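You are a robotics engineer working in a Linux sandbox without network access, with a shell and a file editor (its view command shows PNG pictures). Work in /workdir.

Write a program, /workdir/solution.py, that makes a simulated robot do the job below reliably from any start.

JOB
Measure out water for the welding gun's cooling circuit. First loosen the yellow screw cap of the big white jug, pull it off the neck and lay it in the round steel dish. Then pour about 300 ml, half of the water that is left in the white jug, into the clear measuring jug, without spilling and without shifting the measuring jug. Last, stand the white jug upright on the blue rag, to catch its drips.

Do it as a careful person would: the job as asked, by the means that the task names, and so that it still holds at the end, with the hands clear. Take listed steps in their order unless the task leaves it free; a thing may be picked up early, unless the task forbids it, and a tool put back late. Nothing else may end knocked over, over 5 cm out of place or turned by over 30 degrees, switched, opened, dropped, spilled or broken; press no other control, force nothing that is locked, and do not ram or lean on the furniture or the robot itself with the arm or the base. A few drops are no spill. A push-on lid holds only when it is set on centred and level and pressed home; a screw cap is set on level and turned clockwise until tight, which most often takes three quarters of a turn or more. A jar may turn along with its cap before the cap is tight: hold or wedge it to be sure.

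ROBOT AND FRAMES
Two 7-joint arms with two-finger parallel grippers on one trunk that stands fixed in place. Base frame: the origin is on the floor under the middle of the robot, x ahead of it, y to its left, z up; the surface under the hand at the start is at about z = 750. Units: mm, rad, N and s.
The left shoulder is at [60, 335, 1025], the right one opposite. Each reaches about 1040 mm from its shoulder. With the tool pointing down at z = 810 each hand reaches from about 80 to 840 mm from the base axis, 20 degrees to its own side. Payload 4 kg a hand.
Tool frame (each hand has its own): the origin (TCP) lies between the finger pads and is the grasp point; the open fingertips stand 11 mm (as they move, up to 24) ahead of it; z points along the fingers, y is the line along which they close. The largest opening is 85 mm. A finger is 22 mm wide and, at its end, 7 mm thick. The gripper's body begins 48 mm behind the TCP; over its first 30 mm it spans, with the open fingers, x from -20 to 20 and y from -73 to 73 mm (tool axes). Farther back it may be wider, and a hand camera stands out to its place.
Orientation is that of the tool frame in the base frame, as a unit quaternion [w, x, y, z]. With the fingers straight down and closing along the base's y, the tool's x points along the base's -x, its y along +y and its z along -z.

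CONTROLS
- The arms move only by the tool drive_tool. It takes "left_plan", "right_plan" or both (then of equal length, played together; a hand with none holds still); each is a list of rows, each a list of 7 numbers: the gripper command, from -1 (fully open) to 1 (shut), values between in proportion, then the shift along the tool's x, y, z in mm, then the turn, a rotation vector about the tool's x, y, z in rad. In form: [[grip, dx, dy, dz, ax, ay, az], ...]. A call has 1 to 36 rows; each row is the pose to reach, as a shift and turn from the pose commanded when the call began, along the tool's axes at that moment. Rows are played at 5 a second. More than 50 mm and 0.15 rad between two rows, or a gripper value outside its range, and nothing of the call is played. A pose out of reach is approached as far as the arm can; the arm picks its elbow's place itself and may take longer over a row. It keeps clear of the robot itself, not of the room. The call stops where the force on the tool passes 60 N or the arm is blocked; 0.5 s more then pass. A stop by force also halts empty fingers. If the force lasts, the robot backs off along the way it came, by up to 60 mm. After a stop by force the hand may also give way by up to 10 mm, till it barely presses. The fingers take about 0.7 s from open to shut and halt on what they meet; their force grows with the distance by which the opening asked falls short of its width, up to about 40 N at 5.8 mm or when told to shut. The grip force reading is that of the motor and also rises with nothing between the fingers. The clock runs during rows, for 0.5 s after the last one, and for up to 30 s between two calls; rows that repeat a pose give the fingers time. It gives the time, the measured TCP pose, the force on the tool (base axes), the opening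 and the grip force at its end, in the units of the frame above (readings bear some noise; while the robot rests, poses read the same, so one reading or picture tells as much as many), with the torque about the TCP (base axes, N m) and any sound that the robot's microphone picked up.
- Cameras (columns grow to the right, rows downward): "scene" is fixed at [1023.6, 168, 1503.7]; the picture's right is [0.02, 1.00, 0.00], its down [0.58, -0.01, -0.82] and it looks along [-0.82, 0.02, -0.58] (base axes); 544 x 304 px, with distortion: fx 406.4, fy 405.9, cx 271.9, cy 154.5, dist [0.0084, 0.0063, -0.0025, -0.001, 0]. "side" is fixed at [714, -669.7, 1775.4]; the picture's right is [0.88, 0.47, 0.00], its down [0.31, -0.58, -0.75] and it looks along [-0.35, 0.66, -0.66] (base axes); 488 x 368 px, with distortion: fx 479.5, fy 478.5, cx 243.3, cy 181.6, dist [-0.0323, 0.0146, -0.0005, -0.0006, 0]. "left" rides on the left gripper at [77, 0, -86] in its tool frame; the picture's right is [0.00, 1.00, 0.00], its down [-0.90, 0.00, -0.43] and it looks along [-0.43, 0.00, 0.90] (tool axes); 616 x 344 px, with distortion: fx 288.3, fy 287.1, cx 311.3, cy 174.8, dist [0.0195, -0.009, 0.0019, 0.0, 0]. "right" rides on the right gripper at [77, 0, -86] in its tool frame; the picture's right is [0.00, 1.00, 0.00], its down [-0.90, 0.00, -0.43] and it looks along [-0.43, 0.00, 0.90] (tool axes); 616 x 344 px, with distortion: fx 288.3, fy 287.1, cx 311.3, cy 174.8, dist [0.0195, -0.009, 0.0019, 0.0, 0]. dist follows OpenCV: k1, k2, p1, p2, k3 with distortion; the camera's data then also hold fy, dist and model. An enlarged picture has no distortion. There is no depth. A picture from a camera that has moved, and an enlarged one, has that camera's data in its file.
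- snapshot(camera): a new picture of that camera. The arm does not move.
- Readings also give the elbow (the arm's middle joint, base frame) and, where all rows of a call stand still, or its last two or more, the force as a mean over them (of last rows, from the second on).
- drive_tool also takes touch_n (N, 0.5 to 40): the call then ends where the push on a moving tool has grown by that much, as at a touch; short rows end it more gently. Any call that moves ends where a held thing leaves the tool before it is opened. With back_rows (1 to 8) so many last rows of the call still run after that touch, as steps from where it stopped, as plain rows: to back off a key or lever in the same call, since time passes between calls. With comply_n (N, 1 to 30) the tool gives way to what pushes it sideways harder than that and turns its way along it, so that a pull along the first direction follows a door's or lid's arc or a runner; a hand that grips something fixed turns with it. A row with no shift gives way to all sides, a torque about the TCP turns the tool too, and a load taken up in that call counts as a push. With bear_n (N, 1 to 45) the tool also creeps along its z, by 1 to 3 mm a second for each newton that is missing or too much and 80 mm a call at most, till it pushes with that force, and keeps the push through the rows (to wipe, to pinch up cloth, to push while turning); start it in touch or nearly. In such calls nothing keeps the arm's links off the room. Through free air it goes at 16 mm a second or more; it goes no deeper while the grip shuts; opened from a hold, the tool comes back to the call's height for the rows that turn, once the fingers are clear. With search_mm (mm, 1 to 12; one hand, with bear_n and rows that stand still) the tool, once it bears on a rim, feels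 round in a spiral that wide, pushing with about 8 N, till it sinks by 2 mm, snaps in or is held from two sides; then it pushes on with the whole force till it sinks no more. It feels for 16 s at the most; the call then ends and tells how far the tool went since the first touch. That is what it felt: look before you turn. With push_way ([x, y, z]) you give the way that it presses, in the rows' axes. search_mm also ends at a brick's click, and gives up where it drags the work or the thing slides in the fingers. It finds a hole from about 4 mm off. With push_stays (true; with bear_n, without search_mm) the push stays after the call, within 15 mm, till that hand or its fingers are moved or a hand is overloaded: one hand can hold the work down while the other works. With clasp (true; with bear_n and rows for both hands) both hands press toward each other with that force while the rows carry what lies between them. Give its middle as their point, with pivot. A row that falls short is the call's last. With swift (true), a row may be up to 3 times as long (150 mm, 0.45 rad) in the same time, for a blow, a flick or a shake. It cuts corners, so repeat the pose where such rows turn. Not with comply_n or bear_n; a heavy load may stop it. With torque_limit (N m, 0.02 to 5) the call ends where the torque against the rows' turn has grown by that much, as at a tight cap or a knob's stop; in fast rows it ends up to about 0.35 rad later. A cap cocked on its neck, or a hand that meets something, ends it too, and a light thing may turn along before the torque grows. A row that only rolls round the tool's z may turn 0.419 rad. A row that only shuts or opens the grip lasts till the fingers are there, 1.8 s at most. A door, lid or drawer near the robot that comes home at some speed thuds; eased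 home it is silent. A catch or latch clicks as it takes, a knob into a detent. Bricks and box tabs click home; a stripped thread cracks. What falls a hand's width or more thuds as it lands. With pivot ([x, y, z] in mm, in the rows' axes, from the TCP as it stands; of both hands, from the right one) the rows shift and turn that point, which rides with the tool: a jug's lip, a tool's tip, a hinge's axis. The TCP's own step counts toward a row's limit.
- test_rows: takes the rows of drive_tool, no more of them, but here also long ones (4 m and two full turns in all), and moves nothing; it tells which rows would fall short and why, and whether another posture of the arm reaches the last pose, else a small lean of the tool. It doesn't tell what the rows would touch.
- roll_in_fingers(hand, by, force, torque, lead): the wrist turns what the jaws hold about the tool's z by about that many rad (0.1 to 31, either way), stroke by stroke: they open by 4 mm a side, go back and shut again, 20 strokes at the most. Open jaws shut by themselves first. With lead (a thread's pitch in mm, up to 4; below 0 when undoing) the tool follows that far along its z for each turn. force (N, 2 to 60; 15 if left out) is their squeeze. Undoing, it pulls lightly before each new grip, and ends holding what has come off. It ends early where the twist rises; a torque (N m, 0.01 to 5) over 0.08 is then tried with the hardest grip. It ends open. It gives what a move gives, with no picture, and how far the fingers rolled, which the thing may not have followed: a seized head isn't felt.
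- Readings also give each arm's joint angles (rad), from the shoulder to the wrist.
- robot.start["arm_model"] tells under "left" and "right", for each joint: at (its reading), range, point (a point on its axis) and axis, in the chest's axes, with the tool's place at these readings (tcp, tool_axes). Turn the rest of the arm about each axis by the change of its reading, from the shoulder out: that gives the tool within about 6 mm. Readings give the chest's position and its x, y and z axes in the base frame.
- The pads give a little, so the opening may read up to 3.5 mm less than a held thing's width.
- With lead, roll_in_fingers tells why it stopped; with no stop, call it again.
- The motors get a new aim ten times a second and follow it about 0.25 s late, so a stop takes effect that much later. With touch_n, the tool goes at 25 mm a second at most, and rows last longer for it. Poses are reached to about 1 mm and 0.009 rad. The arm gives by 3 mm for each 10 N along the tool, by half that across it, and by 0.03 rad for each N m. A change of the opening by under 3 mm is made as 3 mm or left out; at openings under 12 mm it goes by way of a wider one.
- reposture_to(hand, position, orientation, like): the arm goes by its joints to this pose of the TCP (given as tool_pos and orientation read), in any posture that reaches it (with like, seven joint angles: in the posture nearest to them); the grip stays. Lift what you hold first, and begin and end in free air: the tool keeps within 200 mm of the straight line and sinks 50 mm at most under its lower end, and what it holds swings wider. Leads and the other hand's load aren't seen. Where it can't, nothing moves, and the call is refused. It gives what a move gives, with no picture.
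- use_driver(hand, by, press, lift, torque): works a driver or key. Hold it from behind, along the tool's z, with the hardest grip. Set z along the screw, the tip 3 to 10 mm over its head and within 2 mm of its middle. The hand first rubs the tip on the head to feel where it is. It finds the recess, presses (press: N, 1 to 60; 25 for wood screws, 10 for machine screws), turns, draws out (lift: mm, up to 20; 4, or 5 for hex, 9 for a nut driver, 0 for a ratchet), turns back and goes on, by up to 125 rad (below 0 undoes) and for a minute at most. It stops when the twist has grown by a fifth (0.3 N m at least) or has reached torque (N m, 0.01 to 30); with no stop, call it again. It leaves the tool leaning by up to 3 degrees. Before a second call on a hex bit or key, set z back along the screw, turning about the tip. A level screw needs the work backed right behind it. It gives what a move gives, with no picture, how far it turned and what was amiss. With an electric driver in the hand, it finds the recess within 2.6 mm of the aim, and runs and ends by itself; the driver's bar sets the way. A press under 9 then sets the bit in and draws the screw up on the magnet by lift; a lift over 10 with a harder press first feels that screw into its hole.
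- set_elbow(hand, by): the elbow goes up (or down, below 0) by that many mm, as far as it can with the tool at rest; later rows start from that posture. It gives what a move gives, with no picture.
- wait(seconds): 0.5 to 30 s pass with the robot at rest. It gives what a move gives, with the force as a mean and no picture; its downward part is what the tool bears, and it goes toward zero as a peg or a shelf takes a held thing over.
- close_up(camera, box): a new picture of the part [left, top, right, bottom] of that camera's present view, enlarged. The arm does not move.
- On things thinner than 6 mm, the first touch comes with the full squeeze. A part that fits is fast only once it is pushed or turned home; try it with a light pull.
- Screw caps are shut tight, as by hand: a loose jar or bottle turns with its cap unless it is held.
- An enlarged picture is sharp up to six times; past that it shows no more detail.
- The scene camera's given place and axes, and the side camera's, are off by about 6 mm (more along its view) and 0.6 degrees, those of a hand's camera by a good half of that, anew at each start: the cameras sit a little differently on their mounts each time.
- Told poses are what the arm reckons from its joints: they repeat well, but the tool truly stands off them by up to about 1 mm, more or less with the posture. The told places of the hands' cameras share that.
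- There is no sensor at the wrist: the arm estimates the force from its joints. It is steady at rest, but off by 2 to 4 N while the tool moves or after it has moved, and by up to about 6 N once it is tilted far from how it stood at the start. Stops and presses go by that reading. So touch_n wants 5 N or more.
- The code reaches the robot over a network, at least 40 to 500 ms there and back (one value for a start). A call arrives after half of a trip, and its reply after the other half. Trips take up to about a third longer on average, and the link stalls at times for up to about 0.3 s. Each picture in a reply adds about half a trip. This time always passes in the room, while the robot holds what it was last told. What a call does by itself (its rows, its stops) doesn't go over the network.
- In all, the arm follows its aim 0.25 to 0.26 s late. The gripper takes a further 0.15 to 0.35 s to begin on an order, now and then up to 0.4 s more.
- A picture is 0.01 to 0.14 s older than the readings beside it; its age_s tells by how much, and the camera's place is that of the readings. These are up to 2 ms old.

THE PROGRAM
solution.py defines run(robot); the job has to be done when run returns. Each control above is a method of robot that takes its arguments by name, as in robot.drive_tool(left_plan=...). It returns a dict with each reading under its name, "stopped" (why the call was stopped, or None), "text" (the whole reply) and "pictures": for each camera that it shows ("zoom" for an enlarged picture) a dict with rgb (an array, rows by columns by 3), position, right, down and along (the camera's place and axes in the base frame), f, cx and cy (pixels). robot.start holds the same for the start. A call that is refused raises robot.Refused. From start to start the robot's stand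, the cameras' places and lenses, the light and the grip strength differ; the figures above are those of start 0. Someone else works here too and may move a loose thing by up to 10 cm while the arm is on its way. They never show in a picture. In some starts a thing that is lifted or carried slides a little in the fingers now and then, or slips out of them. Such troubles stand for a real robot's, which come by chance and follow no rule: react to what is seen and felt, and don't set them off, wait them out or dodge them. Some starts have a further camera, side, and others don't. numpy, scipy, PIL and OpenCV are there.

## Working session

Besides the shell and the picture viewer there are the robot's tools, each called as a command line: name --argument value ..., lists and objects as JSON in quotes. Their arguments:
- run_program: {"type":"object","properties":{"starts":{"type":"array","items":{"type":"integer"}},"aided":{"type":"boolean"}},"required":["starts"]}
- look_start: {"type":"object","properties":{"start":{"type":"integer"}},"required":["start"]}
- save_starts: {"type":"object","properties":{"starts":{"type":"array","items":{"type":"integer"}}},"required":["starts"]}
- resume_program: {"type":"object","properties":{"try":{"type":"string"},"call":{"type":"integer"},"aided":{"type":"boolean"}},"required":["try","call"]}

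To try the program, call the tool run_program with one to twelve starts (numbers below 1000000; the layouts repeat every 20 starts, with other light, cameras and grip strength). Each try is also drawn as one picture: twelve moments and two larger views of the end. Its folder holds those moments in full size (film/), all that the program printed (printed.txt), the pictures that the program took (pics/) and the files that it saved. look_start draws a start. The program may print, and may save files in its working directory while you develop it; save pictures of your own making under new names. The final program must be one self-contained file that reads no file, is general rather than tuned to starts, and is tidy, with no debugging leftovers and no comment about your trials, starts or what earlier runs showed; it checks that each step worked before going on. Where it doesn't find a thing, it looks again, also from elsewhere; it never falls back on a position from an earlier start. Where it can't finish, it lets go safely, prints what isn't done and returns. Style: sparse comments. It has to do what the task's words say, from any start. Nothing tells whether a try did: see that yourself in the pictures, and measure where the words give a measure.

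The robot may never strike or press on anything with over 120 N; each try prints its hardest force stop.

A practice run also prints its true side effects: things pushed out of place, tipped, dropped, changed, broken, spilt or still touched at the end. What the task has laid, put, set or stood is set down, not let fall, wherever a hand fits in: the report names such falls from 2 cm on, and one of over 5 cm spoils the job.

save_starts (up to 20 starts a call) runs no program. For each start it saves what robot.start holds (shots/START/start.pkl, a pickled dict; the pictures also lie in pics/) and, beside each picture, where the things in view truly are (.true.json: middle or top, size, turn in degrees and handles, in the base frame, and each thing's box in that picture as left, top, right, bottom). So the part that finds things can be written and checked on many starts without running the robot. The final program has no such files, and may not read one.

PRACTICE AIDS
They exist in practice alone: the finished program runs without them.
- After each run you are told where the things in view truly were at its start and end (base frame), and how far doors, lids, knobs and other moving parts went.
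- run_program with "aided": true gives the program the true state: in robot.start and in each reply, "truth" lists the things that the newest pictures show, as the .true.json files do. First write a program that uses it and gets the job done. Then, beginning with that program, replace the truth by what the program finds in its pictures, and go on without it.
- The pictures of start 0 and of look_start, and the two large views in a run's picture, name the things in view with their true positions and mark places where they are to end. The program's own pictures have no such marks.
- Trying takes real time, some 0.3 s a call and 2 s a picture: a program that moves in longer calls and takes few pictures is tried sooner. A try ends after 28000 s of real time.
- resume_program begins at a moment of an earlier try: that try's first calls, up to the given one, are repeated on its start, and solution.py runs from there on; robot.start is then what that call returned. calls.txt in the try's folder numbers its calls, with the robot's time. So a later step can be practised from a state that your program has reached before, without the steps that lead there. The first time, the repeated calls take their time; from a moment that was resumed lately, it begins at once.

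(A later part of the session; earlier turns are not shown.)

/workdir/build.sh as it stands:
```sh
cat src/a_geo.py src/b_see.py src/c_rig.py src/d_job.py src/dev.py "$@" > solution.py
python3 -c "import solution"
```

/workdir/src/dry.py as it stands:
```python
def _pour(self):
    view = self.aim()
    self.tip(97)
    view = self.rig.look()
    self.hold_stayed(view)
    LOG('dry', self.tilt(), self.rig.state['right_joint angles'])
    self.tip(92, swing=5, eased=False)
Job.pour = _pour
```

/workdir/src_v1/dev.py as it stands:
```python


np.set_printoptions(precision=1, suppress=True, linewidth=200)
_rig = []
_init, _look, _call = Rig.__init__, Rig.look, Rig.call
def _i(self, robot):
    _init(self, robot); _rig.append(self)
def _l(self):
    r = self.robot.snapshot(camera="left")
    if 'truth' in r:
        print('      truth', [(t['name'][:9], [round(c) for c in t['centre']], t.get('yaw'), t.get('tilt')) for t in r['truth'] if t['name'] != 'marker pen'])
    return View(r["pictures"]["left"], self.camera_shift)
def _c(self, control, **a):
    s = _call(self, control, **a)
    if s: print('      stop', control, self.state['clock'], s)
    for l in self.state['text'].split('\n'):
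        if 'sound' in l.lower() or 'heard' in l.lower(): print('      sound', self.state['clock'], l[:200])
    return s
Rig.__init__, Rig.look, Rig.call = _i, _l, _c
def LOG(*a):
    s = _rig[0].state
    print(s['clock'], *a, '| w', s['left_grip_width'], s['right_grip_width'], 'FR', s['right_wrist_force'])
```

```bash
cd /workdir; cat src/d_job.py
```

```text
LOOKOUTS = np.array([[480, 200, 1200], [460, 380, 1200], [470, 40, 1170], [560, 200, 1170], [380, 200, 1200]], float)
RIGHT_SHOULDER, RIGHT_REST = np.array([60.0, -335.0, 1025.0]), np.array([470.0, -240.0, 1130.0])
WORK_AREA, NEARBY = (np.array([450.0, 250.0]), (240, 550)), (130, 130)
FINDERS = {"capped jug": (find_capped_jug, 0.6), "open jug": (find_open_jug, 0.6), "cap": (find_loose_cap, 0.5),
           "dish": (find_dish, 0.6), "measuring jug": (find_cup, 0.5), "rag": (find_rag, 0.6)}
GRASP_HEADING, CAP_GRIP, CARRY, SAFE_TILT = 150.0, CAP_MIDDLE + 7, 355.0, 70.0
ASKED = 300.0


class Job:
    def __init__(self, robot):
        self.rig = Rig(robot)
        self.seen = {}
        self.bar, self.grasp = BAR, BAR_GRASP
        self.heading = GRASP_HEADING
        self.empty, self.level, self.target, self.brink = None, 0.0, ASKED, 97.0

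    def place(self, name):
        return self.seen[name].place

    def spot(self, name, view, anywhere=False, least=None):
        """Notes where this picture shows the thing; false if it does not."""
        finder, sure = FINDERS[name]
        found = finder(view, *(WORK_AREA if anywhere else (self.place(name), NEARBY)))
        LOG('spot', name, found)
        if found.quality < (least or sure):
            return False
        self.seen[name] = found
        return True

    def survey(self, *names):
        """Looks over the bench from one place after another until all these things are found."""
        self.rig.rise("left", 330)
        for place in LOOKOUTS:
            self.rig.move("left", place, downward(0))
            view = self.rig.look()
            names = [name for name in names if not self.spot(name, view, anywhere=True)]
            if not names:
                return
        raise Setback("not to be seen: " + ", ".join(names))

    def look_down_on(self, name, height):
        """Brings the left hand right over a thing and returns its picture from there."""
        for _ in range(3):
            expected = self.place(name)
            self.rig.rise("left", height)
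            self.rig.move("left", at_height(expected, height), downward(0))
            view = self.rig.look()
            if not self.spot(name, view):
                self.survey(name)
            elif apart(self.place(name), expected) < 40:
                return view
        raise Setback(f"the {name} is not where it was seen")

    def make_ready(self):
        rig = self.rig
        rig.move("right", np.array([420.0, -220.0, 1190.0]))
        rig.reposture("right", RIGHT_REST, jug_axes(GRASP_HEADING) @ BAR_GRASP, [-0.5, 0.5, 0, 1.8, -1.1, 1.6, -0.8])
        rig.reposture("left", LOOKOUTS[0], downward(0), [0.3, 0.4, 0, 0.9, 0, 1.9, -0.3])

    def cap_below(self, place, height, yaw):
        self.rig.move("left", at_height(place, height), downward(yaw), swing=8)
        view = self.rig.look()
        caps = within(find_caps(view, CAP_MIDDLE), place, 25)
        if not caps:
            raise Setback("the white jug is not where it was seen")
        return caps[0], view

    def take_cap(self):
        """Grips the cap and turns the jug by it, till the handle faces the right hand."""
        rig = self.rig
        self.survey("capped jug", "dish", "measuring jug", "rag")
        jug, _, heading = self.seen["capped jug"]
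        swing = wrap(GRASP_HEADING - heading)
        yaw = wrap(heading - 60 + swing / 2, 180) - 30 - swing / 2
        other = yaw + (90 if yaw < -30 else -90)
        rig.move("left", at_height(jug, 380), downward(yaw))

        # Seen from two sides, the cap shows how the camera sits on its mount.
        (first, _), (second, across), (third, view) = (
            self.cap_below(jug, CAP_MIDDLE + 56, angle) for angle in (yaw, other, yaw))
        error = np.linalg.solve((downward(other) - downward(yaw))[:2, :2], (third - second)[:2])
        error = downward(yaw)[:, :2] @ error
        if apart(first, third) > 3 or np.linalg.norm(error) > 25:
            raise Setback("the white jug has moved")
        shift = view.axes @ error
        rig.camera_shift = rig.camera_shift + shift
        for picture in (across, view):
            picture.place += shift @ picture.axes
        jug = at_height(third + error, 0)
        heading = find_heading([across, view], jug)[0]
        LOG('calibrated', error, 'jug', jug, 'heading', heading)

        rig.move("left", at_height(jug, CAP_MIDDLE + 50), downward(yaw))
        touched = rig.feel("left", at_height(jug, CAP_GRIP), downward(yaw))
        LOG('at cap', touched)
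        if touched or not within(find_caps(rig.look(), CAP_MIDDLE), jug, 8):
            raise Setback("the white jug has moved")
        rig.grip("left", 0)
        if not rig.holds("left", CAP_WIDTH):
            raise Setback("the cap is not in the hand")
        rig.move("left", at_height(jug, CAP_GRIP), downward(yaw + wrap(GRASP_HEADING - heading)), swing=4)
        heading, quality = find_heading([rig.look()], jug)
        LOG('heading after turn', heading, quality)
        if abs(wrap(heading - GRASP_HEADING)) > 10:
            raise Setback("the white jug did not turn along")
        return jug

    def take_bar(self, jug, heading):
        rig = self.rig
        self.bar, self.grasp = BAR, BAR_GRASP
        bar, axes = self.holding(jug, jug_axes(heading))
        way = unit(axes[:, 2] * [1, 1, 0])
        rig.grips["right"] = 0.05
        rig.move("right", bar - 130 * way, axes)
        rig.move("right", bar - 65 * way, axes, step=15)
        if rig.feel("right", bar + 2 * way, axes, force=8):
            raise Setback("the fingers met the jug before its handle")
        rig.grip("right", 0)
        LOG('bar')
        if not rig.holds("right", BAR_WIDTH):
            raise Setback("the handle is not in the hand")

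    def leave_bar(self):
        rig = self.rig
        rig.grip("right", 42)
        place, axes = rig.pose("right")
        way = unit(axes[:, 2] * [1, 1, 0])
        if rig.feel("right", place - 50 * way):
            raise Setback("the fingers are caught in the handle")
        rig.move("right", place - 130 * way + 30 * Z)

    def undo_cap(self):
        rig = self.rig
        self.take_bar(self.take_cap(), GRASP_HEADING)
        for _ in range(3):
            stop = rig.call("roll_in_fingers", hand="left", by=-12, force=30, torque=2.0, lead=-3)
            LOG('roll', stop)
            if stop and "come off" in stop:
                rig.grip("left", 0)
                return
        raise Setback("the cap does not come off")

    def lay_cap(self):
        rig = self.rig
        cup = self.place("measuring jug")
        rig.move("left", at_height(rig.pose("left")[0], 330), step=12)
        LOG('cap off')
        rig.roll("left", -0.5)
        rig.move("left", at_height(cup + [130, -100, 0], 300), downward(0))
        rig.move("left", at_height(cup + [130, 100, 0], 270), downward(0))
        self.look_down_on("dish", 250)
        dish = self.place("dish")
        rig.move("left", at_height(dish, 85), downward(0), step=25)
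        if not self.spot("dish", rig.look(), least=0.3) or apart(self.place("dish"), dish) > 20:
            raise Setback("the dish has moved")
        LOG('touch', rig.feel("left", at_height(dish, 20), downward(0), force=6), rig.pose("left")[0])
        rig.grip("left", 70)
        rig.rise("left", 150)
        rig.grips["left"] = -1.0
        view = self.look_down_on("dish", 250)
        if not within(find_caps(view, DISH_FLOOR + CAP_HEIGHT / 2), self.place("dish"), 45):
            raise Setback("the cap is not in the dish")

    def holding(self, origin, axes):
        """The right hand's pose when the jug has this one."""
        return origin + axes @ self.bar, axes @ self.grasp

    def jug_pose(self):
        place, axes = self.rig.pose("right")
        axes = axes @ self.grasp.T
        return place - axes @ self.bar, axes

    def tilt(self):
        return np.degrees(np.arccos(np.clip(self.jug_pose()[1][2, 2], -1, 1)))

    def pouring(self, tilt, margin=0.0):
        """The right hand's pose with the lip over the measuring jug, a little short of its middle."""
        axes = jug_axes(self.heading, tilt)
        height = CUP_RIM + margin + np.interp(tilt, [70, 80, 90, 100, 115, 130], [110, 102, 90, 74, 56, 46])
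        lip = at_height(self.place("measuring jug") - 17 * toward(self.heading), height)
        return self.holding(lip - axes @ LIP, axes)

    def bear(self, poses):
        rig = self.rig
        stop = rig.follow("right", poses)
        if stop or not rig.holds("right", BAR_WIDTH) or np.linalg.norm(rig.pose("right")[0] - poses[-1][0]) > 20:
            raise Setback(f"the white jug could not be carried: {stop}")

    def carry(self, place, axes=None, step=22.0, swing=4.0):
        self.bear(self.rig.line("right", place, axes, step, swing, eased=True))

    def tip(self, tilt, margin=0.0, swing=1.5, eased=True, pause=0.0):
        """Tilts the jug about its lip."""
        start = self.tilt()
        tilts = [start] * round(5 * pause) + list(start + (tilt - start) * shares(abs(tilt - start) / swing, eased))
        self.bear([self.pouring(angle, margin) for angle in tilts])

    def watch(self):
        """Brings the left camera to where it sees the measuring jug from the side, and the mouth over it."""
        cup = self.place("measuring jug")
        # The farther the measuring jug stands, the more the white jug points away, to spare the shoulder.
        self.heading = np.clip(160 - 0.26 * (apart(cup, RIGHT_SHOULDER) - 785), 135, 165)
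        self.rig.move("left", *camera_pose(cup + 320 * toward(self.heading - 38) + 250 * Z, cup + 150 * Z))

    def cup_stayed(self, view):
        cup = self.place("measuring jug")
        if not self.spot("measuring jug", view, least=0.3):
            raise Setback("the measuring jug is not to be seen")
        return apart(self.place("measuring jug"), cup) < 15

    def hold_stayed(self, view):
        """Learns from the mouth's place whether the jug has slid or sagged in the fingers, and how."""
        origin, axes = self.jug_pose()
        expected = JUG_TOP * Z
        mouth, quality = search(lambda places: mouth_score(view, origin + places @ axes.T, axes, 90),
                                expected, (42, 0, 42), 2.0)
        LOG('mouth', mouth - expected, quality)
        if quality < 0.55:
            raise Setback("the white jug's mouth is not to be seen")
        if np.linalg.norm((mouth - expected) * [1, 0, 0.6]) < 7:
            return True
        ahead, _, up = mouth - self.bar
        rise = np.sqrt(max(ahead ** 2 + up ** 2 - self.bar[0] ** 2, 0))
        sag = np.degrees(np.arctan2(ahead, up) - np.arctan2(-self.bar[0], rise))
        self.bar, self.grasp = np.array([*self.bar[:2], JUG_TOP - rise]), turn(Y, -sag) @ self.grasp
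        LOG('new hold', self.bar, sag)
        return False

    def lift_jug(self):
        start = self.rig.pose("right")[0]
        self.bar, self.grasp = LOADED_BAR, LOADED_GRASP
        self.carry(start + 25 * Z, step=9)
        LOG('lifted 25')
        self.carry(at_height(start, CARRY))
        LOG('lifted')

    def aim(self):
        """Brings the mouth over the measuring jug, and returns a picture that shows both in their places."""
        rig = self.rig
        if self.tilt() < SAFE_TILT - 10:
            self.look_down_on("measuring jug", 330)
            self.watch()
            self.lift_jug()
            self.carry(rig.pose("right")[0], jug_axes(self.heading, SAFE_TILT) @ self.grasp)
            LOG('tilted')
        self.cup_stayed(rig.look())
        for _ in range(4):
            self.watch()
            self.carry(*self.pouring(SAFE_TILT, 20), step=18)
            LOG('over cup', rig.pose("right")[0] - self.pouring(SAFE_TILT, 20)[0], rig.state['right_joint angles'])
            self.tip(86, 20)
            view = rig.look()
            if self.cup_stayed(view):
                self.hold_stayed(view)
                self.carry(*self.pouring(90), step=6, swing=1)
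                view = rig.look()
                if self.cup_stayed(view) and self.hold_stayed(view):
                    return view
            self.tip(SAFE_TILT, 20)
        raise Setback("the mouth could not be brought over the measuring jug")

    def run_water(self, view):
        """Tilts on, step by step, while watching the level, and tilts back in time."""
        rig, cup = self.rig, self.place("measuring jug")
        floor = search(lambda places: view.ring(places + CUP_FLOOR * Z, CUP_FLOOR_RADIUS), cup, (6, 6, 0), 1.5)[0]
        rim = cup[None] + CUP_RIM * Z
        sharp = view.ring(rim, CUP_RADIUS)[0]
        if self.empty is None:
            self.empty = far_wall(view, floor)
        LOG('floor', floor, 'rim', sharp)
        self.tip(self.brink)
        kept, readings, pause = np.interp(self.brink, TILTS, KEPT), [], 0.0
        try:
            while kept > (KEPT[-1] if self.level else 250):
                view = rig.look()
                if view.ring(rim, CUP_RADIUS)[0] < 0.4 * sharp or not self.hold_stayed(view):
                    raise Setback("something moved while pouring")
                self.read(view, floor)
                readings.append((rig.state["clock"], self.level))
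                times, levels = np.transpose(readings[-3:])
                cycle = np.ptp(times) / max(len(times) - 1, 1)
                rate = max((levels[-1] - levels[0]) / max(np.ptp(times), 1), 1)
                if self.level > 120 and len(readings) > 3:
                    filling = self.level + np.interp(self.tilt(), TILTS, KEPT) + 3.5 * rate
                    self.target = ASKED + np.clip((filling / 2 - ASKED) / 2, -45, 45)
                    LOG('filling', filling)
                missing = self.target - self.level - rate * (0.3 + 0.6 * cycle)
                LOG('tilt %.1f kept %.0f level %.0f rate %.1f target %.0f missing %.0f rim %.2f' % (self.tilt(), kept, self.level, rate, self.target, missing, view.ring(rim, CUP_RADIUS)[0]))
                if missing < max(rate * cycle, 5):
                    pause = np.clip(missing / rate, 0, cycle)
                    break
                kept -= np.clip(0.3 * missing, 10, 45) if self.level else max(45, 0.08 * kept)
                self.tip(np.interp(-kept, -KEPT, TILTS), swing=3, eased=False)
        finally:
            self.brink = max(self.tilt() - 3, 97)
            self.tip(92, swing=5, eased=False, pause=pause)
        view = rig.look()
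        self.read(view, floor)
        LOG('poured', self.level, 'of', self.target)
        return view

    def read(self, view, floor):
        level, plain = read_level(far_wall(view, floor), self.empty)
        LOG('read', level, plain)
        if plain > 0.12:
            self.level = level

    def pour(self):
        view = self.aim()
        for _ in range(3):
            view = self.run_water(view)
            if not self.level:
                raise Setback("no water is to be seen in the measuring jug")
            if self.level > self.target - 25:
                return
        raise Setback("too little water is in the measuring jug")

    def rag_seen(self, least):
        rag = self.place("rag")
        self.rig.move("left", *camera_pose(rag + [0, 350, 320], rag + 40 * Z))
        if not self.spot("rag", self.rig.look(), least=least):
            raise Setback("the rag is not to be seen")
        return np.clip(170 + wrap(self.seen["rag"].heading - 170, 90), 150, 180)

    def stand_jug(self):
        rig = self.rig

        def over(heading, height):
            return self.holding(self.place("rag") + height * Z, jug_axes(heading))

        self.tip(SAFE_TILT, 20, swing=5)
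        self.bar, self.grasp = LOADED_BAR, LOADED_GRASP
        place = rig.pose("right")[0]
        goal, axes = over(170, CARRY - BAR[2])
        self.carry(at_height(place + 170 * unit(goal - place), CARRY), step=30)
        self.carry(goal, axes, step=35, swing=6.5)
        LOG('upright')
        rig.rise("left", 300)
        heading = self.rag_seen(0.6)
        self.carry(*over(heading, 165), step=30)
        self.carry(*over(heading, 60), step=25)
        heading = self.rag_seen(0.25)
        LOG('touch', rig.feel("right", *over(heading, -10), force=8), rig.pose("right")[0])
        self.rag_seen(0.15)
        self.leave_bar()
        self.seen["open jug"] = self.seen["rag"]
        view = self.look_down_on("open jug", 420)


def run(robot):
    job = Job(robot)
    for step in (job.make_ready, job.undo_cap, job.lay_cap, job.pour, job.stand_jug):
        for _ in range(3):
            try:
                step()
                break
            except Setback as e:
                LOG('SETBACK', step.__name__, e)
                if step == job.undo_cap and job.rig.grips["right"] == -1:
                    job.rig.grip("left", 85)
                    continue
                job.rig.call("wait", seconds=2)
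                for cam in robot.start["pictures"]:
                    SHOW(robot.snapshot(camera=cam))
                return
```

```bash
cd /workdir; sh build.sh src/dry.py; cat pr.py; ls runs; nproc; free -g
```

```text
import sys,re,glob
for d in sys.argv[1:]:
  for f in sorted(glob.glob(f'runs/{d}/printed.txt')):
    print('=====',f)
    for l in open(f):
        l=l.rstrip()
        l=re.sub(r'(\d\.\d\d)\d+',r'\1',l).replace('array','').replace('np.float64','').replace('None,None','').replace('Sighting(place=','').replace('quality=','').replace('heading=','')
        l=l.replace('the force on the tool changed by as much as was asked; the commanded pose now lies on the row\'s line, as far along as the tool got','TOUCH')
        l=re.sub(r' +',' ',l)
        print(l[:260])
002_start1
003_start1
004_start1
005_start1
006_start1
007_start1
008_start0
008_start2
009_start0
010_start0
011_start2
012_start2
012_start3
013_start2
013_start3
014_start3
2
               total        used        free      shared  buff/cache   available
Mem:               3           0           3           0           0           3
Swap:              0           0           0
```

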